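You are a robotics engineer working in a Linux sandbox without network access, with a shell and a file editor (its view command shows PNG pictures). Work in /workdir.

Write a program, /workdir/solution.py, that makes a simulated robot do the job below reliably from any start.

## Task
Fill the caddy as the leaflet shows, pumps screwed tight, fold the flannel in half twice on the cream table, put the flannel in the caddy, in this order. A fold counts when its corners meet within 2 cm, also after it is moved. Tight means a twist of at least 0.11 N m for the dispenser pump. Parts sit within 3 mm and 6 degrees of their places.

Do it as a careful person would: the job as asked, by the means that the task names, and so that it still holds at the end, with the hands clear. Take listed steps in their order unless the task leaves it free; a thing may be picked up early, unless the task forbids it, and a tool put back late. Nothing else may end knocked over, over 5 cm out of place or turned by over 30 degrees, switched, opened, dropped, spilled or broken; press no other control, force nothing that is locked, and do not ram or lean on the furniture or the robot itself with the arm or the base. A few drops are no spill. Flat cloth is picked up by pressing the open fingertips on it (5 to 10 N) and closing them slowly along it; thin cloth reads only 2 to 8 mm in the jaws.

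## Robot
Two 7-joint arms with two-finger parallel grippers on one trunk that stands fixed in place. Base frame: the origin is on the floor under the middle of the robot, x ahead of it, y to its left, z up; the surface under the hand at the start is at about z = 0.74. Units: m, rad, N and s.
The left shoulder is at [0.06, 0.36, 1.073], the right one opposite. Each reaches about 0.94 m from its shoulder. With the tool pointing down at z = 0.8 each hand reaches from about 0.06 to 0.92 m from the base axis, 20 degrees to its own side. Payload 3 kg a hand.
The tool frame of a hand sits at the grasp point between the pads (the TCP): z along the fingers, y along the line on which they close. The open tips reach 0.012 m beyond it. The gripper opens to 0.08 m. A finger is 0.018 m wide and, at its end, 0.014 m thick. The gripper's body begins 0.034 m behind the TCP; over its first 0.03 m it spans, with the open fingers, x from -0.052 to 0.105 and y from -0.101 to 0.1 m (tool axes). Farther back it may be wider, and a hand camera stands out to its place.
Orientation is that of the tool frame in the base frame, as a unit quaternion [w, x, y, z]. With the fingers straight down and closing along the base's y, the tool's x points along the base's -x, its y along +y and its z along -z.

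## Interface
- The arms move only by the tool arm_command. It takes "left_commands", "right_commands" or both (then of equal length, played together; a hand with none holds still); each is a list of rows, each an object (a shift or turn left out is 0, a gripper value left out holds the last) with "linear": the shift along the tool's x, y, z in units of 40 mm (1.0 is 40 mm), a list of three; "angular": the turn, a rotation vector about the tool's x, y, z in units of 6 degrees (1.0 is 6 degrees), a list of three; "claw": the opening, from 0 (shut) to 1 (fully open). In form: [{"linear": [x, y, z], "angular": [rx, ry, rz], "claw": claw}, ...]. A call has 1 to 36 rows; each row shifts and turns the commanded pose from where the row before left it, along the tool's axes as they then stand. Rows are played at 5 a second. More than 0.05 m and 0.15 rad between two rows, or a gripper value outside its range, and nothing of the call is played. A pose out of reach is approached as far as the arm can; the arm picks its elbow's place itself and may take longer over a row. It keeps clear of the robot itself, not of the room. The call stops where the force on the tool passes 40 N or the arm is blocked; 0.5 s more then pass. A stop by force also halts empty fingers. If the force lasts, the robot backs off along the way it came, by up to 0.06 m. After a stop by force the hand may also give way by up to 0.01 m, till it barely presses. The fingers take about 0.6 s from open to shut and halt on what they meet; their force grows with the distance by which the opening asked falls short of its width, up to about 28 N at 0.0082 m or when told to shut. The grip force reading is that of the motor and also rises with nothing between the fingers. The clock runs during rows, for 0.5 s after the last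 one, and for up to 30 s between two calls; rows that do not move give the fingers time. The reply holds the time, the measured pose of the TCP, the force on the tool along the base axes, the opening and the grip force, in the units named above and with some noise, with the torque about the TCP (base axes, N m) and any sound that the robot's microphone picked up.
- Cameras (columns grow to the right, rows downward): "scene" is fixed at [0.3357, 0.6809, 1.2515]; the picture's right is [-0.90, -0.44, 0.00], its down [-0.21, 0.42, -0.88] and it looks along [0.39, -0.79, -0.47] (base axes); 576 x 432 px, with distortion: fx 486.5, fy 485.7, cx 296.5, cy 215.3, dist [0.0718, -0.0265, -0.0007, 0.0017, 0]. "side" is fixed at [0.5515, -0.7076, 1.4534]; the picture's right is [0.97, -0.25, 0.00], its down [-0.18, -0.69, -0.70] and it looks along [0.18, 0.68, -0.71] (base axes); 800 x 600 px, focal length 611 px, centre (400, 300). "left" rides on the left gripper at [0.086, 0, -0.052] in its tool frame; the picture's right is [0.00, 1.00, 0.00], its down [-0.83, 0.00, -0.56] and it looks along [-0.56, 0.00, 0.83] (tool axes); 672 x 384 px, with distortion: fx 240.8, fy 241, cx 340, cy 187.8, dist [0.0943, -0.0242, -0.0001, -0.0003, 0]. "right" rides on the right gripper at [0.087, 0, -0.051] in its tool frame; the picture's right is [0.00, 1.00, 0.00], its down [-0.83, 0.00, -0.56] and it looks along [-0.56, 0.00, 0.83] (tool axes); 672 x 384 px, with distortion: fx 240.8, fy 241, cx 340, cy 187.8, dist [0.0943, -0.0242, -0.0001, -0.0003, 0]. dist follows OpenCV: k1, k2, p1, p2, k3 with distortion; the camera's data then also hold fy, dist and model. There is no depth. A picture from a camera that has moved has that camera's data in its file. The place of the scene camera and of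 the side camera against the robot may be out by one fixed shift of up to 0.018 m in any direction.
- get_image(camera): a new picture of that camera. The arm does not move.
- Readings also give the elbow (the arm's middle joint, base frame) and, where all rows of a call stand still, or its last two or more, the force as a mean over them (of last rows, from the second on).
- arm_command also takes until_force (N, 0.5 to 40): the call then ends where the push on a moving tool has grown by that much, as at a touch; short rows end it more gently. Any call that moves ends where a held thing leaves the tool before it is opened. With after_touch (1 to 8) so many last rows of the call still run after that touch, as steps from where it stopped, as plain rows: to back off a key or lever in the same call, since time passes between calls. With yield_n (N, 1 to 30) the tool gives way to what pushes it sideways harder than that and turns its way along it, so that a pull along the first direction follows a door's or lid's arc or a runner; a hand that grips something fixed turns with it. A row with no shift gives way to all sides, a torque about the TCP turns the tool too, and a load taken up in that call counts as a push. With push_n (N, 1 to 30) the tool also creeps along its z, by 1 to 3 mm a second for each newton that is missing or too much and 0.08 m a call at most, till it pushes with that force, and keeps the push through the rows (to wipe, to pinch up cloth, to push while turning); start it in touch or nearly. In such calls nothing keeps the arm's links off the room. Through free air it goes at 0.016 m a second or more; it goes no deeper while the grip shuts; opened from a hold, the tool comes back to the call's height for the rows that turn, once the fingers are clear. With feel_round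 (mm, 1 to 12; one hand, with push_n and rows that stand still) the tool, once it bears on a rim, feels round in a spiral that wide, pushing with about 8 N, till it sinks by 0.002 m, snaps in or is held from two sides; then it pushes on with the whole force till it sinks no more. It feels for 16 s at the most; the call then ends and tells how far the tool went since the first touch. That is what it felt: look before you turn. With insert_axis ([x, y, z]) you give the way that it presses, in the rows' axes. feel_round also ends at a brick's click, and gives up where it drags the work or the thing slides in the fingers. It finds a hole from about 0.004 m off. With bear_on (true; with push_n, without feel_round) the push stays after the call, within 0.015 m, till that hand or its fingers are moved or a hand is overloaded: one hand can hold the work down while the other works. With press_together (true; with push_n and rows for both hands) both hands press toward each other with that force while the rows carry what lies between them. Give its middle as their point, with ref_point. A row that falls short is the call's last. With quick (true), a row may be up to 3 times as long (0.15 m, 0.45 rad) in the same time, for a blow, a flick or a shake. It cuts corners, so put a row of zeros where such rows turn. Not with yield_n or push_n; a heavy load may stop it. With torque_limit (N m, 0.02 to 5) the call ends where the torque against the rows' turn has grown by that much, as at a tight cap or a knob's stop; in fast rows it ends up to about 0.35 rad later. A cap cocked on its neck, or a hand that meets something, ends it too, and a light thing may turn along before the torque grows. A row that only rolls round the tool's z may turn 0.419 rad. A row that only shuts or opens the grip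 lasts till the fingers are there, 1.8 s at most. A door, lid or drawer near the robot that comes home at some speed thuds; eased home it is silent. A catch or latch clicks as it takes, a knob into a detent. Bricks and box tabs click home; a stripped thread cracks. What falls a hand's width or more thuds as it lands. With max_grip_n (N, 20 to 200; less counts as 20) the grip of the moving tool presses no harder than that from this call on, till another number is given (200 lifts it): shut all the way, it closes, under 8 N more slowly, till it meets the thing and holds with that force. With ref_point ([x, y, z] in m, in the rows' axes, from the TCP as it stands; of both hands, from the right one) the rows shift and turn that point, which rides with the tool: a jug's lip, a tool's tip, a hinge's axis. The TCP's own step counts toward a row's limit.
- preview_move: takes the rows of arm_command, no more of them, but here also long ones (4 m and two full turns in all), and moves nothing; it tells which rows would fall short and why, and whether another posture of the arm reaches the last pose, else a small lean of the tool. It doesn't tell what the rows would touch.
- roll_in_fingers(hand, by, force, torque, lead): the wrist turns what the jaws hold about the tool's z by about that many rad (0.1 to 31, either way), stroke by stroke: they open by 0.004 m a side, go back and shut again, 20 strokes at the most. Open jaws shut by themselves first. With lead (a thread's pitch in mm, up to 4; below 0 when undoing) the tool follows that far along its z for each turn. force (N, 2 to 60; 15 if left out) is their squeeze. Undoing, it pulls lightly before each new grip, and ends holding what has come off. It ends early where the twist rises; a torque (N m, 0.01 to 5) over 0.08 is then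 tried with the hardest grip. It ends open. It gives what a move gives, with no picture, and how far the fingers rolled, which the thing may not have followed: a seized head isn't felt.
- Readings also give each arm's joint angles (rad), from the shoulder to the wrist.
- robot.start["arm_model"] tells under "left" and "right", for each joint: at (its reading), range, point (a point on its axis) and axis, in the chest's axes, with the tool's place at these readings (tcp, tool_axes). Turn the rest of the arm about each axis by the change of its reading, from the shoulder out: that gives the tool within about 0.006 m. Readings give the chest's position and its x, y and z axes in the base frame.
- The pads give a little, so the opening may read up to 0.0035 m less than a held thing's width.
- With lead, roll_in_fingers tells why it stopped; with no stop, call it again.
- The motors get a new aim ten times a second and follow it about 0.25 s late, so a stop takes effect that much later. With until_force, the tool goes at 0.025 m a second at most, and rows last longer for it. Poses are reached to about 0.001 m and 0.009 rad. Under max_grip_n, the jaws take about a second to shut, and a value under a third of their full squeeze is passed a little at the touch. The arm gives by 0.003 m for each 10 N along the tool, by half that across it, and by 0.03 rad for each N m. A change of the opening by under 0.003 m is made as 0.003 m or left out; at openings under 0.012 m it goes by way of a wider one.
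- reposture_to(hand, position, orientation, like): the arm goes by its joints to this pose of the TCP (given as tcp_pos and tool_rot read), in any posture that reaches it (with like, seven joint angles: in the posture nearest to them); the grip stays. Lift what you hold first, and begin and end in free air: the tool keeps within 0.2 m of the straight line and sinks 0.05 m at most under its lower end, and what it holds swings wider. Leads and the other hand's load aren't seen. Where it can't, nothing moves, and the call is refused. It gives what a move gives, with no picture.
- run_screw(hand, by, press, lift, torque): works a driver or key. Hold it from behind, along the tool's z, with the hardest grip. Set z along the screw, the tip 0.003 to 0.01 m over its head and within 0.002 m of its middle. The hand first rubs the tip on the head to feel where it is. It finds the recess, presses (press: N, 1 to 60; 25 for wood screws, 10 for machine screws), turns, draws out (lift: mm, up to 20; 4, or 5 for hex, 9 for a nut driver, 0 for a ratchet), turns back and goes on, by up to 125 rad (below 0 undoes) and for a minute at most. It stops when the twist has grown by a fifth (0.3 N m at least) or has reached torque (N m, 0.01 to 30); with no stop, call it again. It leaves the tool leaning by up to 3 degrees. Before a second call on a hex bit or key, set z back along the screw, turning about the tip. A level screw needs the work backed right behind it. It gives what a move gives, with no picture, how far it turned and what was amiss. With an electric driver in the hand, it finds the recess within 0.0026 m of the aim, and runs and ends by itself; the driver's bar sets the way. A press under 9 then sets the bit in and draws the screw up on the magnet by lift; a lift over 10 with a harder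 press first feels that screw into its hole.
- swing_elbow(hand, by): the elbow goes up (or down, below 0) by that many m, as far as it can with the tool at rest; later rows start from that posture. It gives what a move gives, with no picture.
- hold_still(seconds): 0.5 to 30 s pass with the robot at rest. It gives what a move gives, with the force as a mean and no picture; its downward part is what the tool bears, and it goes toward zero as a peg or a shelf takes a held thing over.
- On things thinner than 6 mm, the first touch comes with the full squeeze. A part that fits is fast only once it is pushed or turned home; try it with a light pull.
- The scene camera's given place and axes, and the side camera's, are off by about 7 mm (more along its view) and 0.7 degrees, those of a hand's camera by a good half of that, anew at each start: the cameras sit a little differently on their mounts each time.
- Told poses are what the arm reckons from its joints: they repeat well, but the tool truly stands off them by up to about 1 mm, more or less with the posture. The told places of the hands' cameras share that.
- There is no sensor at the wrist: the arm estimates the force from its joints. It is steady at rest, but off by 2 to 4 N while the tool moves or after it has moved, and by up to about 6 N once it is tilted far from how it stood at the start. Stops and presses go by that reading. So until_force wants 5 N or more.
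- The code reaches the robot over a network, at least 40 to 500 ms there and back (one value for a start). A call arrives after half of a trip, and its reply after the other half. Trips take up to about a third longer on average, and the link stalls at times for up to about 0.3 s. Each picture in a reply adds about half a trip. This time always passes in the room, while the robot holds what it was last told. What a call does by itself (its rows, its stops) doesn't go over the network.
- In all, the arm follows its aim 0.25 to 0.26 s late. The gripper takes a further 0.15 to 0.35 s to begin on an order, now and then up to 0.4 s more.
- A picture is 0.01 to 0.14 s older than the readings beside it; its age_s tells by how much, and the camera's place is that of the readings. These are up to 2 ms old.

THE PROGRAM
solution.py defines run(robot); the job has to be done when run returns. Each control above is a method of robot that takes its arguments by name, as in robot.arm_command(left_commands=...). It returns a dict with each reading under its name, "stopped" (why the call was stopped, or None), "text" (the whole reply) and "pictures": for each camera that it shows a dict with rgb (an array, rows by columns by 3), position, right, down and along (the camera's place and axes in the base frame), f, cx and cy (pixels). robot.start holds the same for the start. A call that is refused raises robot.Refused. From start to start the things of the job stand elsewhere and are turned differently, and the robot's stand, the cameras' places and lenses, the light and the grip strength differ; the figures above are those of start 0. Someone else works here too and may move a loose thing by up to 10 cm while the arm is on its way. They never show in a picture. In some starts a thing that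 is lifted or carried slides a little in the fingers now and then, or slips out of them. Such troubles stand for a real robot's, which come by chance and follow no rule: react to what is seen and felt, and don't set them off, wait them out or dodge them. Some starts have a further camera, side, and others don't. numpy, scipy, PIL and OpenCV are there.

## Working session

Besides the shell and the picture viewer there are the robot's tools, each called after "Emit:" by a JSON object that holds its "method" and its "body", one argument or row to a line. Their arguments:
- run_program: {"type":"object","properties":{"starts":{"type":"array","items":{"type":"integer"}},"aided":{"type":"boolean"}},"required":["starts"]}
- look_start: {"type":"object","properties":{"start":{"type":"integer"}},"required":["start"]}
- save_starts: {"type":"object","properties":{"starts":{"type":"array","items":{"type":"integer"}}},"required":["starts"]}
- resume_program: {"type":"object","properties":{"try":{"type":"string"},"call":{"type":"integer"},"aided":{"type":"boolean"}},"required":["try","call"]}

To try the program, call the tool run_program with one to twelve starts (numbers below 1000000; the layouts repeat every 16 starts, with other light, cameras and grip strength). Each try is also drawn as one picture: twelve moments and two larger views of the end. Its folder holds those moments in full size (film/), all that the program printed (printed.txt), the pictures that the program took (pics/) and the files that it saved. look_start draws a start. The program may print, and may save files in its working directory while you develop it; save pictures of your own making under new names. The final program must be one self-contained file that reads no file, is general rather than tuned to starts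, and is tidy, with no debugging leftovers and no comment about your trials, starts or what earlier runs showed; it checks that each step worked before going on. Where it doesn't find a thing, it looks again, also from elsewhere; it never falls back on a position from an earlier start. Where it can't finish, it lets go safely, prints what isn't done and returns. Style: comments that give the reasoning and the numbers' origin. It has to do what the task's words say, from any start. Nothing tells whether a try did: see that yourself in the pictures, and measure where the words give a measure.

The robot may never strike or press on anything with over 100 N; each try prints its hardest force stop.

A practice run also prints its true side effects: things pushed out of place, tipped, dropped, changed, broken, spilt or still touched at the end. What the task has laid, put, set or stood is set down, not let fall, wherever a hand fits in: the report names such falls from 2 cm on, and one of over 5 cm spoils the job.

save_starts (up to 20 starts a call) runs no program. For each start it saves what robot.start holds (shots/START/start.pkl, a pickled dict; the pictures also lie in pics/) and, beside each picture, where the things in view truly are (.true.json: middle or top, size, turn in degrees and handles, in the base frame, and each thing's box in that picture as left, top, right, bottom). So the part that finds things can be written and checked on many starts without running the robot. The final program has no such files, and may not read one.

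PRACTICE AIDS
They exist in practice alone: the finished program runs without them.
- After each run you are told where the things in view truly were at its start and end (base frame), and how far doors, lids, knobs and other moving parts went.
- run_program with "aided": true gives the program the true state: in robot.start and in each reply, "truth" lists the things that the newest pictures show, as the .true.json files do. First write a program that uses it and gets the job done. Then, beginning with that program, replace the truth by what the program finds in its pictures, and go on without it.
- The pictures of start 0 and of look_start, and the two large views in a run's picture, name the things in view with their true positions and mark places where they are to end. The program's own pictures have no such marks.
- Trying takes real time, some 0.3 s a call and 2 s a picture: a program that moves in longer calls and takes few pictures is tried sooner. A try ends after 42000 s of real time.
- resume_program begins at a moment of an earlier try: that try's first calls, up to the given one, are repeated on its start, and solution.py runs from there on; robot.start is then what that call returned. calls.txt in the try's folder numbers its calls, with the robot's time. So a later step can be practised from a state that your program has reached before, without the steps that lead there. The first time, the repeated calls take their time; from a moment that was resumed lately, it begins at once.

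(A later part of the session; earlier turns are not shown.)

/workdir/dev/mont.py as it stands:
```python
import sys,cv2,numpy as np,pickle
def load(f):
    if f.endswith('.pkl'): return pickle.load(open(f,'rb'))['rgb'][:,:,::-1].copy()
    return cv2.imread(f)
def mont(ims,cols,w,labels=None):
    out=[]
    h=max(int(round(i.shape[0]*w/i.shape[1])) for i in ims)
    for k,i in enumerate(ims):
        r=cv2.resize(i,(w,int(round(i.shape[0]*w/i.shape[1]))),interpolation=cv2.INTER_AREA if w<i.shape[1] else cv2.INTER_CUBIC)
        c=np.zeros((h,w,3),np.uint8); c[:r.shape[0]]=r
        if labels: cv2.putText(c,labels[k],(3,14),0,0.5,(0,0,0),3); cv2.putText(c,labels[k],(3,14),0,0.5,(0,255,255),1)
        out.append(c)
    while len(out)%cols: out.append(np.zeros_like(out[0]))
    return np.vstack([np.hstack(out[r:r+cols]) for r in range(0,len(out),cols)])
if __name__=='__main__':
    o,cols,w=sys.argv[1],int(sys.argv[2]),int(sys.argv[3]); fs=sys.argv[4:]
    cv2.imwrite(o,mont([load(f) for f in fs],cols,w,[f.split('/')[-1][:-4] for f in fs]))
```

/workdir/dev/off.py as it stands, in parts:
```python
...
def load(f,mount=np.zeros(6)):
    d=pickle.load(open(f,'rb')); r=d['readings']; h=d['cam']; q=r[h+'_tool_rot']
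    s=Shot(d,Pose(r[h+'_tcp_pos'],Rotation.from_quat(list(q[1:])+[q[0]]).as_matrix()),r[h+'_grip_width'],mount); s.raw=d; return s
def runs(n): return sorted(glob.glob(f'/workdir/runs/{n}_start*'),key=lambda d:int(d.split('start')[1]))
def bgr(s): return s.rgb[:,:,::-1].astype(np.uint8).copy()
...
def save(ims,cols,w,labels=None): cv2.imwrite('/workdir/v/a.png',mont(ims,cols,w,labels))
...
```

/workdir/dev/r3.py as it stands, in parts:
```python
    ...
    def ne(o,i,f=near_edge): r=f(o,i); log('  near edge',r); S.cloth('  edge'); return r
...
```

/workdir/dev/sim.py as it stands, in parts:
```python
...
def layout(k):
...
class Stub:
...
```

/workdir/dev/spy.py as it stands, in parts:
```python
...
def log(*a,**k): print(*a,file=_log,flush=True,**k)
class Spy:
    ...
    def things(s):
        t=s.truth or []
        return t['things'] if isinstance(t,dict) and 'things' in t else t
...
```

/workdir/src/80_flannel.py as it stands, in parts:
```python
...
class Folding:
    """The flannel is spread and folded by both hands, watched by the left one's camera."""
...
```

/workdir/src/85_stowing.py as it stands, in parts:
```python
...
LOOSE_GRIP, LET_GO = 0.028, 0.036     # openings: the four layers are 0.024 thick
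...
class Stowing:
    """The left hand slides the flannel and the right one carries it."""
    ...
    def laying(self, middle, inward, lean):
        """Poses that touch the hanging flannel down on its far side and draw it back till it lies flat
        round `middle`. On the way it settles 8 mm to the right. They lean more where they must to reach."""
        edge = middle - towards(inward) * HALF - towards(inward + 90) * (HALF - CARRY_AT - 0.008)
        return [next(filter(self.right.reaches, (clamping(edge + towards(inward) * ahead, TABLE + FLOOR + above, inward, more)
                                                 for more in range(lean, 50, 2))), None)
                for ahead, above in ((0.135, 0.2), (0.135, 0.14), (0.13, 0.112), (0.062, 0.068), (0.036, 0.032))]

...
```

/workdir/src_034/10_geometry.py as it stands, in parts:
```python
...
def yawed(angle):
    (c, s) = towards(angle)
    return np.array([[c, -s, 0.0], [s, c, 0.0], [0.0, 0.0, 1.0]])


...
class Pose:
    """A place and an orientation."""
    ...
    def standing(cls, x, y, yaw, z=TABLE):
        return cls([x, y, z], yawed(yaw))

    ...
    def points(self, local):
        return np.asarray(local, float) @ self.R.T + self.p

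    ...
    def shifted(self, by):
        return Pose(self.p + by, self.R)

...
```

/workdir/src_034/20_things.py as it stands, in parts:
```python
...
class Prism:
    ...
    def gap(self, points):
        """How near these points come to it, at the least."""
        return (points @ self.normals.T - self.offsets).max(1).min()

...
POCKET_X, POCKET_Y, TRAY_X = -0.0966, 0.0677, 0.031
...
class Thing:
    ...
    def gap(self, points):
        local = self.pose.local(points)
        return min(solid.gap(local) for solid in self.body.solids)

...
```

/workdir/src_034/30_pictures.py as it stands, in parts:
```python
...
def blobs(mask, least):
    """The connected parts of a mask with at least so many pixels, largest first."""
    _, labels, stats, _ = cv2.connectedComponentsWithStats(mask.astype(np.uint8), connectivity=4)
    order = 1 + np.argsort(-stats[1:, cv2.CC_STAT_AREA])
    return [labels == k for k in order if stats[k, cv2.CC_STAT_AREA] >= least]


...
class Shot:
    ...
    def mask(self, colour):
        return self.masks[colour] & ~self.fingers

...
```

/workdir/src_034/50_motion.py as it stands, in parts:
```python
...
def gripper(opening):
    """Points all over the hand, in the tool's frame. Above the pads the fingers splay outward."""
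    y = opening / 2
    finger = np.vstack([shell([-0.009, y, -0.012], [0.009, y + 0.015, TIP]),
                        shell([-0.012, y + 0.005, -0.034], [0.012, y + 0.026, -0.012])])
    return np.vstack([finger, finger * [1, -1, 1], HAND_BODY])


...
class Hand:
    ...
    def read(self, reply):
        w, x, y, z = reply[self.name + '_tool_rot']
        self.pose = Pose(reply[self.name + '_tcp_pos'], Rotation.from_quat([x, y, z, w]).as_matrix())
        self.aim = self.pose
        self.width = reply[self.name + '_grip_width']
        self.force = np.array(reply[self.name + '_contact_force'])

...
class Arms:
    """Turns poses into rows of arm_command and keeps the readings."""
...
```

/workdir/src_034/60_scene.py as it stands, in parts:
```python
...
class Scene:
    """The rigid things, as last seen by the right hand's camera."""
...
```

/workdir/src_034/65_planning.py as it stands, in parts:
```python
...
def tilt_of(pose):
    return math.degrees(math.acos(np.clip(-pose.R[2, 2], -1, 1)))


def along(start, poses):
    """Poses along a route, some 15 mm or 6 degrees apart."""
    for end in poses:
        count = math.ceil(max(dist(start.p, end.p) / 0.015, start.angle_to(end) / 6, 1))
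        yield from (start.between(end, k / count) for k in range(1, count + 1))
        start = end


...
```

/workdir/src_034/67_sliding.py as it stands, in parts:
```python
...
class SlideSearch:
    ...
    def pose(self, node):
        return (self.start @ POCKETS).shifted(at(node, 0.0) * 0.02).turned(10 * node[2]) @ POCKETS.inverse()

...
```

Emit:
{"method": "run_program", "body": {
  "starts": [124,125,126,127,128,129,130,131,134,136,137,138],
  "aided": true
}}

```text
start 124: the program ran to its end; ended at 623 s after 233 calls; force stops 0; side effects: none; picture: runs/034_start124/film.png
truly, at the start (base frame, m): caddy middle [0.842, -0.214, 0.755], turned -118.0 degrees; hand wash bottle middle [0.636, -0.197, 0.789], turned -74.0 degrees; hand lotion bottle middle [0.634, -0.278, 0.789], turned -70.0 degrees; soap bar middle [0.641, -0.035, 0.771], turned 1.0 degrees; dispenser pump middle [0.688, -0.47, 0.805], turned -65.0 degrees; dispenser pump middle [0.714, -0.524, 0.805], turned -65.0 degrees; flannel middle [0.765, 0.273, 0.761], its own corners [[0.864, 0.297, 0.744], [0.808, 0.173, 0.743], [0.818, 0.22, 0.769], [0.692, 0.39, 0.743]], 31% lying open; cream table top [0.915, -0.02, 0.74], turned -90.0 degrees; caddy top [0.827, -0.242, 0.746], turned -118.0 degrees
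truly, at the end (base frame, m): caddy middle [0.831, -0.239, 0.755], turned -112.0 degrees; hand wash bottle middle [0.802, -0.124, 0.795], turned -22.0 degrees; hand lotion bottle middle [0.929, -0.174, 0.795], turned -112.0 degrees; soap bar middle [0.865, -0.15, 0.777], turned -112.0 degrees; dispenser pump middle [0.922, -0.172, 0.822], turned -105.0 degrees; dispenser pump middle [0.796, -0.12, 0.822], turned -123.0 degrees; flannel middle [0.818, -0.271, 0.76], its own corners [[0.731, -0.304, 0.769], [0.735, -0.304, 0.76], [0.739, -0.308, 0.754], [0.727, -0.291, 0.749]], 27% lying open; cream table top [0.915, -0.02, 0.74], turned -90.0 degrees; caddy top [0.819, -0.268, 0.746], turned -112.0 degrees; pump holder middle [0.707, -0.494, 0.777], turned -65.0 degrees
[10, 21] 2838 623.5

start 125: the program ran to its end; ended at 647 s after 224 calls; force stops 0; side effects: none; picture: runs/034_start125/film.png
truly, at the start (base frame, m): caddy middle [0.829, -0.294, 0.755], turned -82.0 degrees; hand wash bottle middle [0.643, -0.195, 0.789], turned -90.0 degrees; hand lotion bottle middle [0.628, -0.305, 0.789], turned -67.0 degrees; soap bar middle [0.726, -0.001, 0.771], turned 16.0 degrees; dispenser pump middle [0.636, -0.395, 0.805], turned -72.0 degrees; dispenser pump middle [0.655, -0.452, 0.805], turned -72.0 degrees; flannel middle [0.765, 0.273, 0.761], its own corners [[0.864, 0.297, 0.744], [0.808, 0.173, 0.743], [0.818, 0.22, 0.769], [0.692, 0.39, 0.743]], 31% lying open; cream table top [0.915, -0.02, 0.74], turned -90.0 degrees; caddy top [0.834, -0.325, 0.746], turned -82.0 degrees
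truly, at the end (base frame, m): caddy middle [0.802, -0.29, 0.755], turned -73.0 degrees; hand wash bottle middle [0.709, -0.218, 0.795], turned -72.0 degrees; hand lotion bottle middle [0.837, -0.178, 0.795], turned 18.0 degrees; soap bar middle [0.773, -0.199, 0.777], turned -73.0 degrees; dispenser pump middle [0.83, -0.18, 0.822], turned -72.0 degrees; dispenser pump middle [0.702, -0.22, 0.822], turned -77.0 degrees; flannel middle [0.819, -0.321, 0.759], its own corners [[0.78, -0.399, 0.773], [0.776, -0.403, 0.763], [0.791, -0.405, 0.754], [0.765, -0.401, 0.749]], 28% lying open; cream table top [0.915, -0.02, 0.74], turned -90.0 degrees; caddy top [0.811, -0.32, 0.746], turned -73.0 degrees; pump holder middle [0.652, -0.421, 0.777], turned -72.0 degrees
[18, 26] 2862 647.0

start 126: the program ran to its end; ended at 613 s after 228 calls; force stops 0; side effects: none; picture: runs/034_start126/film.png
truly, at the start (base frame, m): caddy middle [0.838, -0.345, 0.755], turned -111.0 degrees; hand wash bottle middle [0.703, -0.111, 0.789], turned -72.0 degrees; hand lotion bottle middle [0.608, -0.301, 0.789], turned -120.0 degrees; soap bar middle [0.622, -0.224, 0.771], turned 29.0 degrees; dispenser pump middle [0.603, -0.381, 0.805], turned -93.0 degrees; dispenser pump middle [0.599, -0.441, 0.805], turned -93.0 degrees; flannel middle [0.765, 0.273, 0.761], its own corners [[0.864, 0.296, 0.744], [0.808, 0.173, 0.743], [0.818, 0.22, 0.769], [0.692, 0.39, 0.743]], 31% lying open; cream table top [0.915, -0.02, 0.74], turned -90.0 degrees; caddy top [0.828, -0.374, 0.746], turned -111.0 degrees; pump holder middle [0.608, -0.411, 0.777], turned -93.0 degrees
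truly, at the end (base frame, m): caddy middle [0.818, -0.334, 0.755], turned -101.0 degrees; hand wash bottle middle [0.769, -0.226, 0.795], turned -101.0 degrees; hand lotion bottle middle [0.903, -0.253, 0.795], turned 79.0 degrees; soap bar middle [0.836, -0.239, 0.777], turned 79.0 degrees; dispenser pump middle [0.896, -0.251, 0.822], turned -101.0 degrees; dispenser pump middle [0.762, -0.226, 0.822], turned -92.0 degrees; flannel middle [0.821, -0.369, 0.76], its own corners [[0.738, -0.418, 0.767], [0.747, -0.417, 0.76], [0.757, -0.425, 0.754], [0.732, -0.403, 0.749]], 27% lying open; cream table top [0.915, -0.02, 0.74], turned -90.0 degrees; caddy top [0.812, -0.364, 0.746], turned -101.0 degrees; pump holder middle [0.608, -0.411, 0.777], turned -93.0 degrees
Trying again: the caddy is not where it was
[17, 33] 2795 612.9

start 127: the program ran to its end; ended at 688 s after 273 calls; force stops 0; side effects: none; picture: runs/034_start127/film.png
truly, at the start (base frame, m): caddy middle [0.847, -0.291, 0.755], turned -93.0 degrees; hand wash bottle middle [0.724, -0.109, 0.789], turned -74.0 degrees; hand lotion bottle middle [0.659, -0.299, 0.789], turned -98.0 degrees; soap bar middle [0.721, -0.028, 0.771], turned -17.0 degrees; dispenser pump middle [0.646, -0.384, 0.805], turned -74.0 degrees; dispenser pump middle [0.663, -0.442, 0.805], turned -74.0 degrees; flannel middle [0.765, 0.273, 0.761], its own corners [[0.864, 0.296, 0.744], [0.808, 0.173, 0.743], [0.818, 0.22, 0.769], [0.692, 0.39, 0.743]], 31% lying open; cream table top [0.915, -0.02, 0.74], turned -90.0 degrees; caddy top [0.845, -0.322, 0.746], turned -93.0 degrees; pump holder middle [0.661, -0.411, 0.777], turned -74.0 degrees
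truly, at the end (base frame, m): caddy middle [0.817, -0.288, 0.755], turned -85.0 degrees; hand wash bottle middle [0.741, -0.198, 0.795], turned -85.0 degrees; hand lotion bottle middle [0.875, -0.186, 0.795], turned 5.0 degrees; soap bar middle [0.809, -0.192, 0.777], turned -85.0 degrees; dispenser pump middle [0.868, -0.187, 0.822], turned -85.0 degrees; dispenser pump middle [0.734, -0.197, 0.822], turned -99.0 degrees; flannel middle [0.82, -0.309, 0.759], its own corners [[0.765, -0.381, 0.77], [0.764, -0.38, 0.761], [0.772, -0.388, 0.754], [0.757, -0.378, 0.749]], 27% lying open; cream table top [0.915, -0.02, 0.74], turned -90.0 degrees; caddy top [0.819, -0.319, 0.746], turned -85.0 degrees; pump holder middle [0.661, -0.411, 0.777], turned -74.0 degrees
Trying again: the pump slipped out of the fingers
[14, 18] 3001 687.6

start 128: the program ran to its end; ended at 604 s after 233 calls; force stops 0; side effects: none; picture: runs/034_start128/film.png
truly, at the start (base frame, m): caddy middle [0.823, -0.261, 0.755], turned -95.0 degrees; hand wash bottle middle [0.597, -0.214, 0.789], turned -89.0 degrees; hand lotion bottle middle [0.65, -0.313, 0.789], turned -86.0 degrees; soap bar middle [0.634, -0.119, 0.771], turned -3.0 degrees; dispenser pump middle [0.64, -0.386, 0.805], turned -90.0 degrees; dispenser pump middle [0.641, -0.446, 0.805], turned -90.0 degrees; flannel middle [0.765, 0.273, 0.761], its own corners [[0.864, 0.296, 0.744], [0.808, 0.173, 0.743], [0.818, 0.22, 0.769], [0.692, 0.39, 0.743]], 31% lying open; cream table top [0.915, -0.02, 0.74], turned -90.0 degrees; caddy top [0.82, -0.292, 0.746], turned -95.0 degrees; pump holder middle [0.648, -0.416, 0.777], turned -90.0 degrees
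truly, at the end (base frame, m): caddy middle [0.819, -0.281, 0.755], turned -86.0 degrees; hand wash bottle middle [0.743, -0.191, 0.795], turned -86.0 degrees; hand lotion bottle middle [0.879, -0.179, 0.795], turned 4.0 degrees; soap bar middle [0.811, -0.185, 0.777], turned -86.0 degrees; dispenser pump middle [0.872, -0.181, 0.822], turned -77.0 degrees; dispenser pump middle [0.736, -0.192, 0.822], turned -85.0 degrees; flannel middle [0.825, -0.309, 0.76], its own corners [[0.75, -0.363, 0.768], [0.757, -0.359, 0.761], [0.758, -0.37, 0.755], [0.742, -0.361, 0.749]], 27% lying open; cream table top [0.915, -0.02, 0.74], turned -90.0 degrees; caddy top [0.822, -0.312, 0.746], turned -86.0 degrees; pump holder middle [0.648, -0.416, 0.777], turned -90.0 degrees
[13, 18] 2752 603.8

start 129: the program ran to its end; ended at 597 s after 232 calls; force stops 0; side effects: none; picture: runs/034_start129/film.png
truly, at the start (base frame, m): caddy middle [0.837, -0.288, 0.755], turned -62.0 degrees; hand wash bottle middle [0.614, -0.2, 0.789], turned -79.0 degrees; hand lotion bottle middle [0.643, -0.324, 0.789], turned -70.0 degrees; soap bar middle [0.639, -0.087, 0.771], turned 14.0 degrees; dispenser pump middle [0.629, -0.403, 0.805], turned -101.0 degrees; dispenser pump middle [0.618, -0.462, 0.805], turned -101.0 degrees; flannel middle [0.765, 0.273, 0.761], its own corners [[0.864, 0.297, 0.744], [0.808, 0.173, 0.743], [0.818, 0.22, 0.769], [0.692, 0.39, 0.743]], 31% lying open; cream table top [0.915, -0.02, 0.74], turned -90.0 degrees; caddy top [0.851, -0.316, 0.746], turned -62.0 degrees; pump holder middle [0.631, -0.434, 0.777], turned -101.0 degrees
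truly, at the end (base frame, m): caddy middle [0.814, -0.291, 0.755], turned -63.0 degrees; hand wash bottle middle [0.71, -0.236, 0.795], turned -63.0 degrees; hand lotion bottle middle [0.831, -0.174, 0.795], turned 27.0 degrees; soap bar middle [0.771, -0.206, 0.777], turned 118.0 degrees; dispenser pump middle [0.825, -0.177, 0.822], turned -60.0 degrees; dispenser pump middle [0.704, -0.24, 0.822], turned -53.0 degrees; flannel middle [0.828, -0.321, 0.76], its own corners [[0.789, -0.401, 0.769], [0.797, -0.404, 0.762], [0.795, -0.406, 0.755], [0.786, -0.404, 0.749]], 27% lying open; cream table top [0.915, -0.02, 0.74], turned -90.0 degrees; caddy top [0.829, -0.318, 0.746], turned -63.0 degrees; pump holder middle [0.631, -0.434, 0.777], turned -101.0 degrees
[8, 11] 2725 597.1

start 130: the program ran to its end; ended at 662 s after 240 calls; force stops 0; side effects: none; picture: runs/034_start130/film.png
truly, at the start (base frame, m): caddy middle [0.829, -0.226, 0.755], turned -111.0 degrees; hand wash bottle middle [0.649, -0.221, 0.789], turned -93.0 degrees; hand lotion bottle middle [0.616, -0.29, 0.789], turned -80.0 degrees; soap bar middle [0.667, -0.001, 0.771], turned 22.0 degrees; dispenser pump middle [0.657, -0.442, 0.805], turned -111.0 degrees; dispenser pump middle [0.636, -0.499, 0.805], turned -111.0 degrees; flannel middle [0.765, 0.273, 0.761], its own corners [[0.864, 0.296, 0.744], [0.808, 0.173, 0.743], [0.818, 0.22, 0.769], [0.692, 0.39, 0.743]], 31% lying open; cream table top [0.915, -0.02, 0.74], turned -90.0 degrees; caddy top [0.818, -0.255, 0.746], turned -111.0 degrees; pump holder middle [0.653, -0.473, 0.777], turned -111.0 degrees
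truly, at the end (base frame, m): caddy middle [0.812, -0.24, 0.755], turned -111.0 degrees; hand wash bottle middle [0.783, -0.125, 0.795], turned -21.0 degrees; hand lotion bottle middle [0.91, -0.174, 0.795], turned -111.0 degrees; soap bar middle [0.847, -0.15, 0.777], turned 68.0 degrees; dispenser pump middle [0.903, -0.172, 0.822], turned -106.0 degrees; dispenser pump middle [0.776, -0.123, 0.822], turned -101.0 degrees; flannel middle [0.8, -0.276, 0.759], its own corners [[0.723, -0.311, 0.776], [0.711, -0.305, 0.762], [0.727, -0.323, 0.753], [0.711, -0.306, 0.749]], 27% lying open; cream table top [0.915, -0.02, 0.74], turned -90.0 degrees; caddy top [0.801, -0.269, 0.746], turned -111.0 degrees; pump holder middle [0.653, -0.473, 0.777], turned -111.0 degrees
Trying again: the caddy is not where it was
[24, 24] 2928 662.0

start 131: the program ran to its end; ended at 646 s after 243 calls; force stops 0; side effects: none; picture: runs/034_start131/film.png
truly, at the start (base frame, m): caddy middle [0.831, -0.213, 0.755], turned -93.0 degrees; hand wash bottle middle [0.656, -0.208, 0.789], turned -117.0 degrees; hand lotion bottle middle [0.664, -0.309, 0.789], turned -105.0 degrees; soap bar middle [0.654, -0.003, 0.771], turned 16.0 degrees; dispenser pump middle [0.674, -0.45, 0.805], turned -122.0 degrees; dispenser pump middle [0.642, -0.501, 0.805], turned -122.0 degrees; flannel middle [0.765, 0.273, 0.761], its own corners [[0.864, 0.296, 0.744], [0.808, 0.173, 0.743], [0.818, 0.22, 0.769], [0.692, 0.39, 0.743]], 31% lying open; cream table top [0.915, -0.02, 0.74], turned -90.0 degrees; caddy top [0.829, -0.244, 0.746], turned -93.0 degrees; pump holder middle [0.664, -0.479, 0.777], turned -122.0 degrees
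truly, at the end (base frame, m): caddy middle [0.81, -0.213, 0.755], turned -94.0 degrees; hand wash bottle middle [0.748, -0.113, 0.795], turned 176.0 degrees; hand lotion bottle middle [0.884, -0.121, 0.795], turned -94.0 degrees; soap bar middle [0.816, -0.118, 0.777], turned -94.0 degrees; dispenser pump middle [0.877, -0.121, 0.822], turned -89.0 degrees; dispenser pump middle [0.741, -0.114, 0.822], turned -83.0 degrees; flannel middle [0.807, -0.243, 0.759], its own corners [[0.735, -0.297, 0.768], [0.734, -0.295, 0.76], [0.743, -0.306, 0.754], [0.726, -0.291, 0.749]], 27% lying open; cream table top [0.915, -0.02, 0.74], turned -90.0 degrees; caddy top [0.808, -0.244, 0.746], turned -94.0 degrees; pump holder middle [0.664, -0.479, 0.777], turned -122.0 degrees
[13, 23] 2855 645.7

start 134: the program ran to its end; ended at 657 s after 234 calls; force stops 0; side effects: none; picture: runs/034_start134/film.png
truly, at the start (base frame, m): caddy middle [0.826, -0.237, 0.755], turned -108.0 degrees; hand wash bottle middle [0.612, -0.203, 0.789], turned -68.0 degrees; hand lotion bottle middle [0.608, -0.318, 0.789], turned -85.0 degrees; soap bar middle [0.604, -0.095, 0.771], turned 28.0 degrees; dispenser pump middle [0.72, -0.471, 0.805], turned -97.0 degrees; dispenser pump middle [0.713, -0.531, 0.805], turned -97.0 degrees; flannel middle [0.765, 0.273, 0.761], its own corners [[0.864, 0.297, 0.744], [0.808, 0.173, 0.743], [0.818, 0.22, 0.769], [0.692, 0.39, 0.743]], 31% lying open; cream table top [0.915, -0.02, 0.74], turned -90.0 degrees; caddy top [0.817, -0.267, 0.746], turned -108.0 degrees; pump holder middle [0.724, -0.502, 0.777], turned -97.0 degrees
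truly, at the end (base frame, m): caddy middle [0.824, -0.257, 0.755], turned -106.0 degrees; hand wash bottle middle [0.784, -0.145, 0.795], turned -106.0 degrees; hand lotion bottle middle [0.915, -0.184, 0.795], turned -106.0 degrees; soap bar middle [0.85, -0.166, 0.777], turned 73.0 degrees; dispenser pump middle [0.908, -0.182, 0.822], turned -103.0 degrees; dispenser pump middle [0.777, -0.144, 0.822], turned -102.0 degrees; flannel middle [0.813, -0.287, 0.759], its own corners [[0.731, -0.319, 0.768], [0.733, -0.321, 0.761], [0.739, -0.334, 0.754], [0.717, -0.304, 0.765]], 29% lying open; cream table top [0.915, -0.02, 0.74], turned -90.0 degrees; caddy top [0.815, -0.287, 0.746], turned -106.0 degrees; pump holder middle [0.724, -0.502, 0.777], turned -97.0 degrees
[15, 37] 2945 657.1

start 136: the program ran to its end; ended at 657 s after 246 calls; force stops 0; side effects: none; picture: runs/034_start136/film.png
truly, at the start (base frame, m): caddy middle [0.852, -0.306, 0.755], turned -106.0 degrees; hand wash bottle middle [0.65, -0.189, 0.789], turned -106.0 degrees; hand lotion bottle middle [0.673, -0.277, 0.789], turned -104.0 degrees; soap bar middle [0.721, -0.101, 0.771], turned 0.0 degrees; dispenser pump middle [0.655, -0.45, 0.805], turned -90.0 degrees; dispenser pump middle [0.655, -0.51, 0.805], turned -90.0 degrees; flannel middle [0.765, 0.273, 0.761], its own corners [[0.864, 0.296, 0.744], [0.808, 0.173, 0.743], [0.818, 0.22, 0.769], [0.692, 0.39, 0.743]], 31% lying open; cream table top [0.915, -0.02, 0.74], turned -90.0 degrees; caddy top [0.843, -0.336, 0.746], turned -106.0 degrees; pump holder middle [0.662, -0.48, 0.777], turned -90.0 degrees
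truly, at the end (base frame, m): caddy middle [0.828, -0.29, 0.755], turned -95.0 degrees; hand wash bottle middle [0.769, -0.188, 0.795], turned 175.0 degrees; hand lotion bottle middle [0.904, -0.199, 0.795], turned -95.0 degrees; soap bar middle [0.837, -0.194, 0.777], turned -94.0 degrees; dispenser pump middle [0.897, -0.2, 0.822], turned -84.0 degrees; dispenser pump middle [0.762, -0.188, 0.822], turned -86.0 degrees; flannel middle [0.823, -0.321, 0.76], its own corners [[0.751, -0.374, 0.769], [0.75, -0.371, 0.764], [0.75, -0.379, 0.754], [0.744, -0.372, 0.749]], 27% lying open; cream table top [0.915, -0.02, 0.74], turned -90.0 degrees; caddy top [0.825, -0.321, 0.746], turned -95.0 degrees; pump holder middle [0.662, -0.48, 0.777], turned -90.0 degrees
Trying again: the pump is not where it was
[11, 9] 2949 657.4

start 137: the program ran to its end; ended at 642 s after 257 calls; force stops 1, the hardest at 40 N; side effects: none; picture: runs/034_start137/film.png
truly, at the start (base frame, m): caddy middle [0.839, -0.325, 0.755], turned -75.0 degrees; hand wash bottle middle [0.636, -0.204, 0.789], turned -79.0 degrees; hand lotion bottle middle [0.614, -0.285, 0.789], turned -64.0 degrees; soap bar middle [0.719, -0.008, 0.771], turned -9.0 degrees; dispenser pump middle [0.627, -0.363, 0.805], turned -90.0 degrees; dispenser pump middle [0.627, -0.423, 0.805], turned -90.0 degrees; flannel middle [0.765, 0.273, 0.761], its own corners [[0.864, 0.297, 0.744], [0.808, 0.173, 0.743], [0.818, 0.22, 0.769], [0.692, 0.39, 0.743]], 31% lying open; cream table top [0.915, -0.02, 0.74], turned -90.0 degrees; caddy top [0.847, -0.355, 0.746], turned -75.0 degrees; pump holder middle [0.634, -0.393, 0.777], turned -90.0 degrees
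truly, at the end (base frame, m): caddy middle [0.811, -0.337, 0.755], turned -63.0 degrees; hand wash bottle middle [0.707, -0.282, 0.795], turned 27.0 degrees; hand lotion bottle middle [0.826, -0.22, 0.795], turned 27.0 degrees; soap bar middle [0.767, -0.252, 0.777], turned -63.0 degrees; dispenser pump middle [0.82, -0.225, 0.822], turned -54.0 degrees; dispenser pump middle [0.701, -0.286, 0.822], turned -58.0 degrees; flannel middle [0.82, -0.349, 0.759], its own corners [[0.776, -0.424, 0.766], [0.79, -0.422, 0.761], [0.793, -0.432, 0.754], [0.76, -0.434, 0.757]], 29% lying open; cream table top [0.915, -0.02, 0.74], turned -90.0 degrees; caddy top [0.825, -0.365, 0.746], turned -63.0 degrees; pump holder middle [0.634, -0.393, 0.777], turned -90.0 degrees
Trying again: the soap slipped out of the fingers
[21, 33] 2959 642.3

start 138: the program ran to its end; ended at 610 s after 238 calls; force stops 0; side effects: none; picture: runs/034_start138/film.png
truly, at the start (base frame, m): caddy middle [0.791, -0.174, 0.755], turned -97.0 degrees; hand wash bottle middle [0.631, -0.203, 0.789], turned -83.0 degrees; hand lotion bottle middle [0.622, -0.326, 0.789], turned -71.0 degrees; soap bar middle [0.634, -0.068, 0.771], turned -27.0 degrees; dispenser pump middle [0.625, -0.404, 0.805], turned -103.0 degrees; dispenser pump middle [0.611, -0.463, 0.805], turned -103.0 degrees; flannel middle [0.765, 0.273, 0.761], its own corners [[0.864, 0.297, 0.744], [0.808, 0.173, 0.743], [0.818, 0.22, 0.769], [0.692, 0.39, 0.743]], 31% lying open; cream table top [0.915, -0.02, 0.74], turned -90.0 degrees; caddy top [0.788, -0.205, 0.746], turned -97.0 degrees; pump holder middle [0.625, -0.435, 0.777], turned -103.0 degrees
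truly, at the end (base frame, m): caddy middle [0.782, -0.211, 0.755], turned -88.0 degrees; hand wash bottle middle [0.711, -0.117, 0.795], turned -87.0 degrees; hand lotion bottle middle [0.847, -0.113, 0.795], turned 2.0 degrees; soap bar middle [0.779, -0.116, 0.777], turned 92.0 degrees; dispenser pump middle [0.84, -0.113, 0.822], turned -86.0 degrees; dispenser pump middle [0.704, -0.118, 0.822], turned -83.0 degrees; flannel middle [0.778, -0.24, 0.758], its own corners [[0.717, -0.29, 0.772], [0.71, -0.304, 0.763], [0.711, -0.307, 0.754], [0.704, -0.301, 0.749]], 27% lying open; cream table top [0.915, -0.02, 0.74], turned -90.0 degrees; caddy top [0.783, -0.242, 0.746], turned -88.0 degrees; pump holder middle [0.625, -0.435, 0.777], turned -103.0 degrees
[17, 18] 2721 609.8
```

```bash
cd /workdir; cat > /tmp/t10.py <<'E'
from off import *
import re
for d in runs(sys.argv[1]):
    L=open(d+'/log.txt').read()
    C=lambda t:[np.array(eval(m)) for m in re.findall(r'^'+t+r' cloth (\[\[.*\]\])',L,re.M)]
    if not C('over2'): print(d,'none'); continue
    f=C('over2')[-1]; o=np.argsort(-f[:,2]); f=f[o]; a=C('over1')[-1][o]
    F=lambda c,yaw=0:' '.join('%4d%4d'%tuple(x) for x in np.round((c[:3,:2]-c[3,:2])@yawed(yaw)[:2,:2]*1000))
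    s='%3s L%4d%4d R%4d%4d |'%(d[23:],*np.round((a[1]-a[0])[:2]*1000),*np.round((a[2]-a[3])[:2]*1000))+F(f)
    e=C('  edge'); ne=re.findall(r'near edge \[(.*)\]',L)
    s+=' | brink'+F(e[-1][o])+' x%s c3x %.3f'%(ne[-1].split()[0][:5],e[-1][o][3,0])
    t=[x for x in pickle.load(open(sorted(glob.glob(d+'/shot_*'))[-1],'rb'))['readings']['truth'] if x['name']=='caddy'][0]
    s+=' | end'+F(C('end')[-1][o],t['yaw']+90)+' '+' '.join(re.findall(r'DONE clamp (\d+ \S+)',L))
    print(s)
E
./py /tmp/t10.py 034
```

```text
124 L  -2 -24 R   9  -3 |  -2  -6    0  -3    8  -6 | brink  -6  -6   -5  -4    5  -6 x0.523 c3x 0.532 | end   9 -11   12  -9   17 -11 20 0.0088
125 L  -9 -23 R   9  -4 |   8   3   -8   3    8  -6 | brink   2   3  -14   2    4  -6 x0.525 c3x 0.537 | end  15  -2   10  -5   24 -11 12 0.0091
126 L  -3 -30 R  15  -7 |   1  -7    3  -3   14 -10 | brink  -4  -8   -1  -4   10 -11 x0.524 c3x 0.531 | end   9 -14   17 -11   29 -17 20 0.0088
127 L  -1 -22 R   5  -5 |  -5   2   -6   6    3  -5 | brink -12   2  -13   5   -2  -6 x0.520 c3x 0.535 | end   8  -4    7  -3   14 -11 8 0.0095
128 L   3 -23 R  10  -5 |  -1   2    3   5    9  -6 | brink  -9   1   -5   5    3  -6 x0.521 c3x 0.531 | end   8  -3   15   1   15 -10 20 0.0096
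129 L   1 -20 R   5  -4 |   0   3    0   0    3  -4 | brink  -5   1   -3  -2    1  -5 x0.523 c3x 0.529 | end   4   1   10  -5    7  -6 20 0.009
130 L -11 -26 R   6  -3 |   6   9  -14   9    6  -5 | brink  -1   8  -19   7    2  -6 x0.523 c3x 0.539 | end  13   0    0   1   21 -10 20 0.0086
131 L  -2 -22 R   7  -6 |  -1  -1   -4   3    5  -7 | brink  -8  -1  -10   3    0  -8 x0.523 c3x 0.532 | end   9  -5    8  -3   18 -14 20 0.0091
134 L   1 -23 R  10  -3 |  -2   4    1   5    9  -6 | brink  -9   3   -6   3    4  -7 x0.520 c3x 0.533 | end  18 -11   20 -12   29 -23 20 0.009
136 L  -3 -23 R   4  -1 |   0  -1   -2   4    4  -5 | brink  -8   0   -9   4   -1  -5 x0.522 c3x 0.531 | end   7  -1    6   2    7  -6 20 0.01
137 L  -4 -28 R  10  -6 |  -5   8    3   5    9  -8 | brink -11   6   -3   4    6  -8 x0.518 c3x 0.533 | end  19   2   32  -3   30 -13 20 0.0083
138 L  -4 -21 R   3  -2 |  12  10   -2   0    2  -4 | brink   2  11  -10   0   -2  -4 x0.519 c3x 0.531 | end  13  11    6  -3    7  -6 20 0.0095
```

```bash
cd /workdir; cat > /tmp/t11.py <<'E'
from off import *
import re
for b in sys.argv[1:]:
  for d in runs(b):
    if not os.path.exists(d+'/log.txt'): continue
    L=open(d+'/log.txt').read()
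    m=re.findall(r'lower corner \[(.*)\]\n\s+cloth (\[\[.*\]\])',L)
    a=re.findall(r'^(?:over1|fold1) cloth (\[\[.*\]\])',L,re.M)
    if len(m)<5 or not a: continue
    a=np.array(eval(a[-1])); m=m[-5:-1]; s=''
    for (p,c) in m[2:]:
        p=np.array(p.split(),float); c=np.array(eval(c)); low=np.argsort(c[:,2])[:2]; i=low[np.argmin(np.linalg.norm(c[low,:2]-p,axis=1))]
        j=[k for k in range(4) if k not in low]; j=j[np.argmin(np.linalg.norm(c[j,:2]-p,axis=1))]
        s+=' | err%3d%3d held%4d%4d z%3d  Bmv%3d%3d end%4d%4d'%(*np.round((p-c[i,:2])*1000),*np.round((c[j]-c[i])*1000),*np.round((a[i]-c[i])[:2]*1000),*np.round((a[j]-a[i])[:2]*1000))
    print(b,d[23:].rjust(3),s,re.findall(r'pinched 1 (\[.*\])',L)[-1:])
E
./py /tmp/t11.py 032 033 034 020
```

```text
032   0  | err -1  1 held  58 -24 z 24  Bmv  1  0 end  -1 -28 | err -1  1 held  48  -4 z 25  Bmv -2  0 end   6  -1 []
032   4  | err -3 -2 held  57 -22 z 24  Bmv  1  0 end  -1 -28 | err -2  1 held  43  -3 z 25  Bmv -3 -1 end  10  -2 []
032   5  | err -1  1 held  59 -23 z 24  Bmv  0  0 end   5 -22 | err  0 -2 held  48  -7 z 25  Bmv -4 -1 end   7  -2 []
032  16  | err -2  0 held  58 -24 z 25  Bmv  0  0 end   6 -22 | err -1  0 held  44  -5 z 26  Bmv -5  0 end   9  -4 []
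032  20  | err -2 -1 held  58 -24 z 24  Bmv  0  0 end   1 -23 | err -1  0 held  47  -5 z 23  Bmv -3  0 end   8  -2 []
032  21  | err  1  4 held  61 -23 z 25  Bmv  1  1 end   5 -27 | err -2  0 held  45  -4 z 25  Bmv -5 -1 end   9   0 []
032  32  | err -5 -3 held  53 -24 z 24  Bmv  0  1 end   1 -26 | err  0 -1 held  45  -4 z 26  Bmv -6 -1 end  14  -6 []
032  36  | err -2  0 held  59 -23 z 25  Bmv  0  0 end   3 -21 | err -2  3 held  44  -5 z 25  Bmv -3 -1 end   5  -1 []
032  37  | err  0  1 held  60 -21 z 24  Bmv  1  1 end   6 -21 | err -4  4 held  42  -4 z 26  Bmv -5 -1 end   6   0 []
032  48  | err  0  1 held  60 -22 z 25  Bmv  0  0 end   5 -22 | err -2  2 held  43  -2 z 26  Bmv -4  0 end   8   0 []
032  52  | err -4 -2 held  55 -22 z 25  Bmv  1  1 end   2 -22 | err -3  4 held  42  -4 z 24  Bmv -4 -1 end   8  -1 []
032  53  | err -4 -1 held  56 -24 z 20  Bmv -1  1 end   1 -24 | err  0  0 held  46  -5 z 25  Bmv -6  0 end  11  -2 []
033   0  | err -4  0 held  49 -20 z 24  Bmv  0  0 end  -8 -20 | err -1  1 held  36  -3 z 25  Bmv -2  0 end   2  -3 []
033   4  | err -2  0 held  51 -18 z 25  Bmv  0  1 end   0 -17 | err -1 -1 held  37  -1 z 24  Bmv -1 -1 end  -2   0 []
033   5  | err -1  2 held  52 -19 z 25  Bmv  0  1 end   0 -19 | err -2  0 held  37  -3 z 25  Bmv -2 -1 end  -2   0 []
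033  16  | err -3 -2 held  50 -22 z 25  Bmv  0  0 end  -2 -21 | err -1  1 held  37  -2 z 26  Bmv -2  0 end   2   0 []
034 124  | err -4 -3 held  49 -22 z 25  Bmv  0  1 end  -2 -24 | err  0 -1 held  39  -3 z 25  Bmv -9  0 end   9  -3 ['[0.0041, 0.0041]']
034 125  | err  2  2 held  56 -21 z 25  Bmv  1  0 end  -9 -23 | err  1 -3 held  39  -5 z 25  Bmv -6 -1 end   9  -4 ['[0.0061, 0.0046]']
034 126  | err -5 -4 held  47 -25 z 26  Bmv  0  0 end  -3 -30 | err 11 -7 held  38  -6 z 24  Bmv -1  0 end  15  -7 ['[0.0041, 0.0043]']
034 127  | err -3 -2 held  50 -22 z 25  Bmv  1  1 end  -1 -22 | err -2  2 held  34  -4 z 25  Bmv -4 -1 end   5  -5 ['[0.0041, 0.0041]']
034 128  | err -1 -1 held  53 -23 z 26  Bmv  0  0 end   3 -23 | err  1 -2 held  38  -4 z 24  Bmv -8  0 end  10  -5 ['[0.0045, 0.0045]']
034 129  | err  0  0 held  54 -23 z 22  Bmv  0  0 end   1 -20 | err  0  0 held  41  -6 z 26  Bmv -5  0 end   5  -4 ['[0.0041, 0.0041]']
034 130  | err -4 -4 held  50 -25 z 18  Bmv -1  0 end -11 -26 | err  0 -1 held  43  -6 z 24  Bmv -5  0 end   6  -3 ['[0.0042, 0.0042]']
034 131  | err -5 -4 held  48 -23 z 26  Bmv  0  1 end  -2 -22 | err -1  2 held  40  -5 z 25  Bmv -4 -1 end   7  -6 ['[0.0042, 0.0042]']
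034 134  | err -2  1 held  51 -23 z 27  Bmv  0  0 end   1 -23 | err -1  0 held  37  -5 z 24  Bmv -5 -1 end  10  -3 ['[0.0042, 0.0042]']
034 136  | err -2 -3 held  52 -25 z 24  Bmv  0  0 end  -3 -23 | err -1  3 held  38  -3 z 25  Bmv -3 -1 end   4  -1 ['[0.0044, 0.0044]']
034 137  | err  0  0 held  58 -22 z 25  Bmv  1  0 end  -4 -28 | err  2 -7 held  44  -6 z 25  Bmv -6 -1 end  10  -6 ['[0.0041, 0.0058]']
034 138  | err -4 -3 held  49 -23 z 27  Bmv  1  1 end  -4 -21 | err -3  4 held  36  -6 z 26  Bmv -7  0 end   3  -2 ['[0.0042, 0.0042]']
020 112  | err  0  2 held  58 -13 z 26  Bmv  1  0 end   3 -15 | err -1  3 held  45 -10 z 27  Bmv -7 -1 end   6 -11 ['[0.0042, 0.0046]']
020 114  | err  1  3 held  56 -12 z 25  Bmv  1  0 end   0 -12 | err -4  3 held  44 -11 z 28  Bmv -6  0 end   3  -8 ['[0.0044, 0.0044]']
020 115  | err -5 -2 held  53 -14 z 25  Bmv  1  0 end  -2 -16 | err  0  0 held  52 -14 z 26  Bmv -7  0 end   8 -11 ['[0.0044, 0.0044]']
020 120  | err -1  1 held  56 -14 z 27  Bmv  1  0 end  -1 -13 | err -3  4 held  46 -13 z 26  Bmv -4  0 end   2  -9 ['[0.0043, 0.0043]']
020 121  | err -1  1 held  57 -13 z 26  Bmv  1 -1 end   0 -12 | err -2  2 held  45 -10 z 26  Bmv -8 -1 end   5  -8 ['[0.0042, 0.0042]']
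020 122  | err  1  2 held  60 -13 z 26  Bmv  1  0 end   2 -12 | err  0 -2 held  50 -15 z 27  Bmv -5 -1 end   5 -11 ['[0.0047, 0.0043]']
020 123  | err  3  5 held  59 -12 z 26  Bmv  1  0 end   3 -13 | err -1  2 held  47 -12 z 27  Bmv -7 -1 end   5  -9 ['[0.0044, 0.0046]']
```

```bash
cd /workdir; cat > /tmp/v5.py <<'E'
from off import *
ims=[];lab=[]
for d in runs(sys.argv[1]):
    f=sorted(glob.glob(d+'/shot_[0-9]*'))[-1]; s=load(f); im=bgr(s); m=blobs(s.mask('pink'),400)[0]; c=np.argwhere(m).mean(0).astype(int); r=105
    c=np.clip(c,r,np.array(im.shape[:2])-r); ims.append(im[c[0]-r:c[0]+r,c[1]-r:c[1]+r]); lab.append(d[23:])
save(ims,4,400,lab)
E
./py /tmp/v5.py 034
cat > /tmp/rel4.py <<'E'
from sim import *
st_=Stub(0); A=Arms(st_); h=A.right
for k in range(16):
    sc=Scene(h); W=Stowing(Folding(A,sc))
    for t,p in zip(sc.things,layout(k)): t.pose=p
    for t,x in zip(sc.pumps,(-0.03,0.03)): t.pose=sc.holder.pose@Pose.standing(x,0,0,0.075)
    C=sc.caddy.pose; s=''
    for lean in (20,30):
        way=W.laying(C.points([TRAY_X,0,0])[:2],C.yaw+90,lean)
        P=[*along(way[0], way[1:] + [way[-1].shifted(way[-1].R[:, 2] * -0.05)])]
        s+=str([round(tilt_of(p)) for p in way])+str({t.body.name[:6]:round(1000*min(t.gap(p.points(gripper(LET_GO))) for p in P)) for t in sc.things[1:]})
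    print(k,s,'soap y %.2f'%sc.soap.pose.p[1],'wash y %.2f'%sc.wash.pose.p[1])
E
./py /tmp/rel4.py
```

```text
0 [20, 20, 20, 20, 20]{'soap': 107, 'hand w': 30, 'hand l': -12, 'pump h': 34, 'pump': 59}[30, 30, 30, 30, 30]{'soap': 106, 'hand w': 20, 'hand l': -22, 'pump h': 33, 'pump': 43} soap y -0.12 wash y -0.21
1 [24, 24, 22, 20, 20]{'soap': 204, 'hand w': 117, 'hand l': 40, 'pump h': 23, 'pump': 60}[30, 30, 30, 30, 30]{'soap': 206, 'hand w': 117, 'hand l': 37, 'pump h': 11, 'pump': 50} soap y -0.09 wash y -0.20
2 [20, 20, 20, 20, 20]{'soap': 141, 'hand w': -12, 'hand l': 21, 'pump h': 89, 'pump': 156}[30, 30, 30, 30, 30]{'soap': 130, 'hand w': -19, 'hand l': 21, 'pump h': 89, 'pump': 156} soap y -0.00 wash y -0.22
3 [20, 20, 20, 20, 20]{'soap': 187, 'hand w': -5, 'hand l': 5, 'pump h': 80, 'pump': 147}[30, 30, 30, 30, 30]{'soap': 179, 'hand w': -16, 'hand l': 1, 'pump h': 70, 'pump': 139} soap y -0.00 wash y -0.21
4 [22, 20, 20, 20, 20]{'soap': 147, 'hand w': 125, 'hand l': 28, 'pump h': 15, 'pump': 79}[30, 30, 30, 30, 30]{'soap': 143, 'hand w': 120, 'hand l': 12, 'pump h': 11, 'pump': 73} soap y -0.16 wash y -0.18
5 [20, 20, 20, 20, 20]{'soap': 73, 'hand w': 15, 'hand l': -6, 'pump h': 39, 'pump': 96}[30, 30, 30, 30, 30]{'soap': 72, 'hand w': 15, 'hand l': -15, 'pump h': 31, 'pump': 83} soap y -0.13 wash y -0.19
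6 [20, 20, 20, 20, 20]{'soap': 94, 'hand w': 14, 'hand l': 29, 'pump h': 70, 'pump': 143}[30, 30, 30, 30, 30]{'soap': 82, 'hand w': 2, 'hand l': 29, 'pump h': 71, 'pump': 144} soap y -0.10 wash y -0.20
7 [20, 20, 20, 20, 20]{'soap': 138, 'hand w': -2, 'hand l': 19, 'pump h': 43, 'pump': 119}[30, 30, 30, 30, 30]{'soap': 127, 'hand w': -5, 'hand l': 19, 'pump h': 39, 'pump': 112} soap y -0.02 wash y -0.18
8 [20, 20, 20, 20, 20]{'soap': 148, 'hand w': 46, 'hand l': -3, 'pump h': 39, 'pump': 77}[30, 30, 30, 30, 30]{'soap': 141, 'hand w': 46, 'hand l': -15, 'pump h': 28, 'pump': 77} soap y -0.10 wash y -0.19
9 [22, 20, 20, 20, 20]{'soap': 239, 'hand w': 128, 'hand l': 79, 'pump h': 19, 'pump': 30}[30, 30, 30, 30, 30]{'soap': 245, 'hand w': 128, 'hand l': 74, 'pump h': 6, 'pump': 14} soap y -0.01 wash y -0.20
10 [20, 20, 20, 20, 20]{'soap': 57, 'hand w': -18, 'hand l': 42, 'pump h': 77, 'pump': 146}[30, 30, 30, 30, 30]{'soap': 46, 'hand w': -19, 'hand l': 30, 'pump h': 75, 'pump': 143} soap y -0.07 wash y -0.20
11 [20, 20, 20, 20, 20]{'soap': 105, 'hand w': 24, 'hand l': 13, 'pump h': 34, 'pump': 101}[30, 30, 30, 30, 30]{'soap': 102, 'hand w': 12, 'hand l': 4, 'pump h': 34, 'pump': 101} soap y -0.07 wash y -0.18
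12 [20, 20, 20, 20, 20]{'soap': 92, 'hand w': 0, 'hand l': 27, 'pump h': 69, 'pump': 138}[30, 30, 30, 30, 30]{'soap': 84, 'hand w': -9, 'hand l': 19, 'pump h': 69, 'pump': 138} soap y -0.04 wash y -0.20
13 [20, 20, 20, 20, 20]{'soap': 271, 'hand w': 80, 'hand l': 14, 'pump h': 6, 'pump': 40}[30, 30, 30, 30, 30]{'soap': 268, 'hand w': 80, 'hand l': 9, 'pump h': -5, 'pump': 39} soap y -0.00 wash y -0.20
14 [20, 20, 20, 20, 20]{'soap': 70, 'hand w': 135, 'hand l': 30, 'pump h': 17, 'pump': 69}[30, 30, 30, 30, 30]{'soap': 56, 'hand w': 125, 'hand l': 15, 'pump h': 5, 'pump': 48} soap y -0.22 wash y -0.11
15 [20, 20, 20, 20, 20]{'soap': 190, 'hand w': 134, 'hand l': 2, 'pump h': 6, 'pump': 56}[30, 30, 30, 30, 30]{'soap': 190, 'hand w': 126, 'hand l': -10, 'pump h': -6, 'pump': 37} soap y -0.03 wash y -0.11
```

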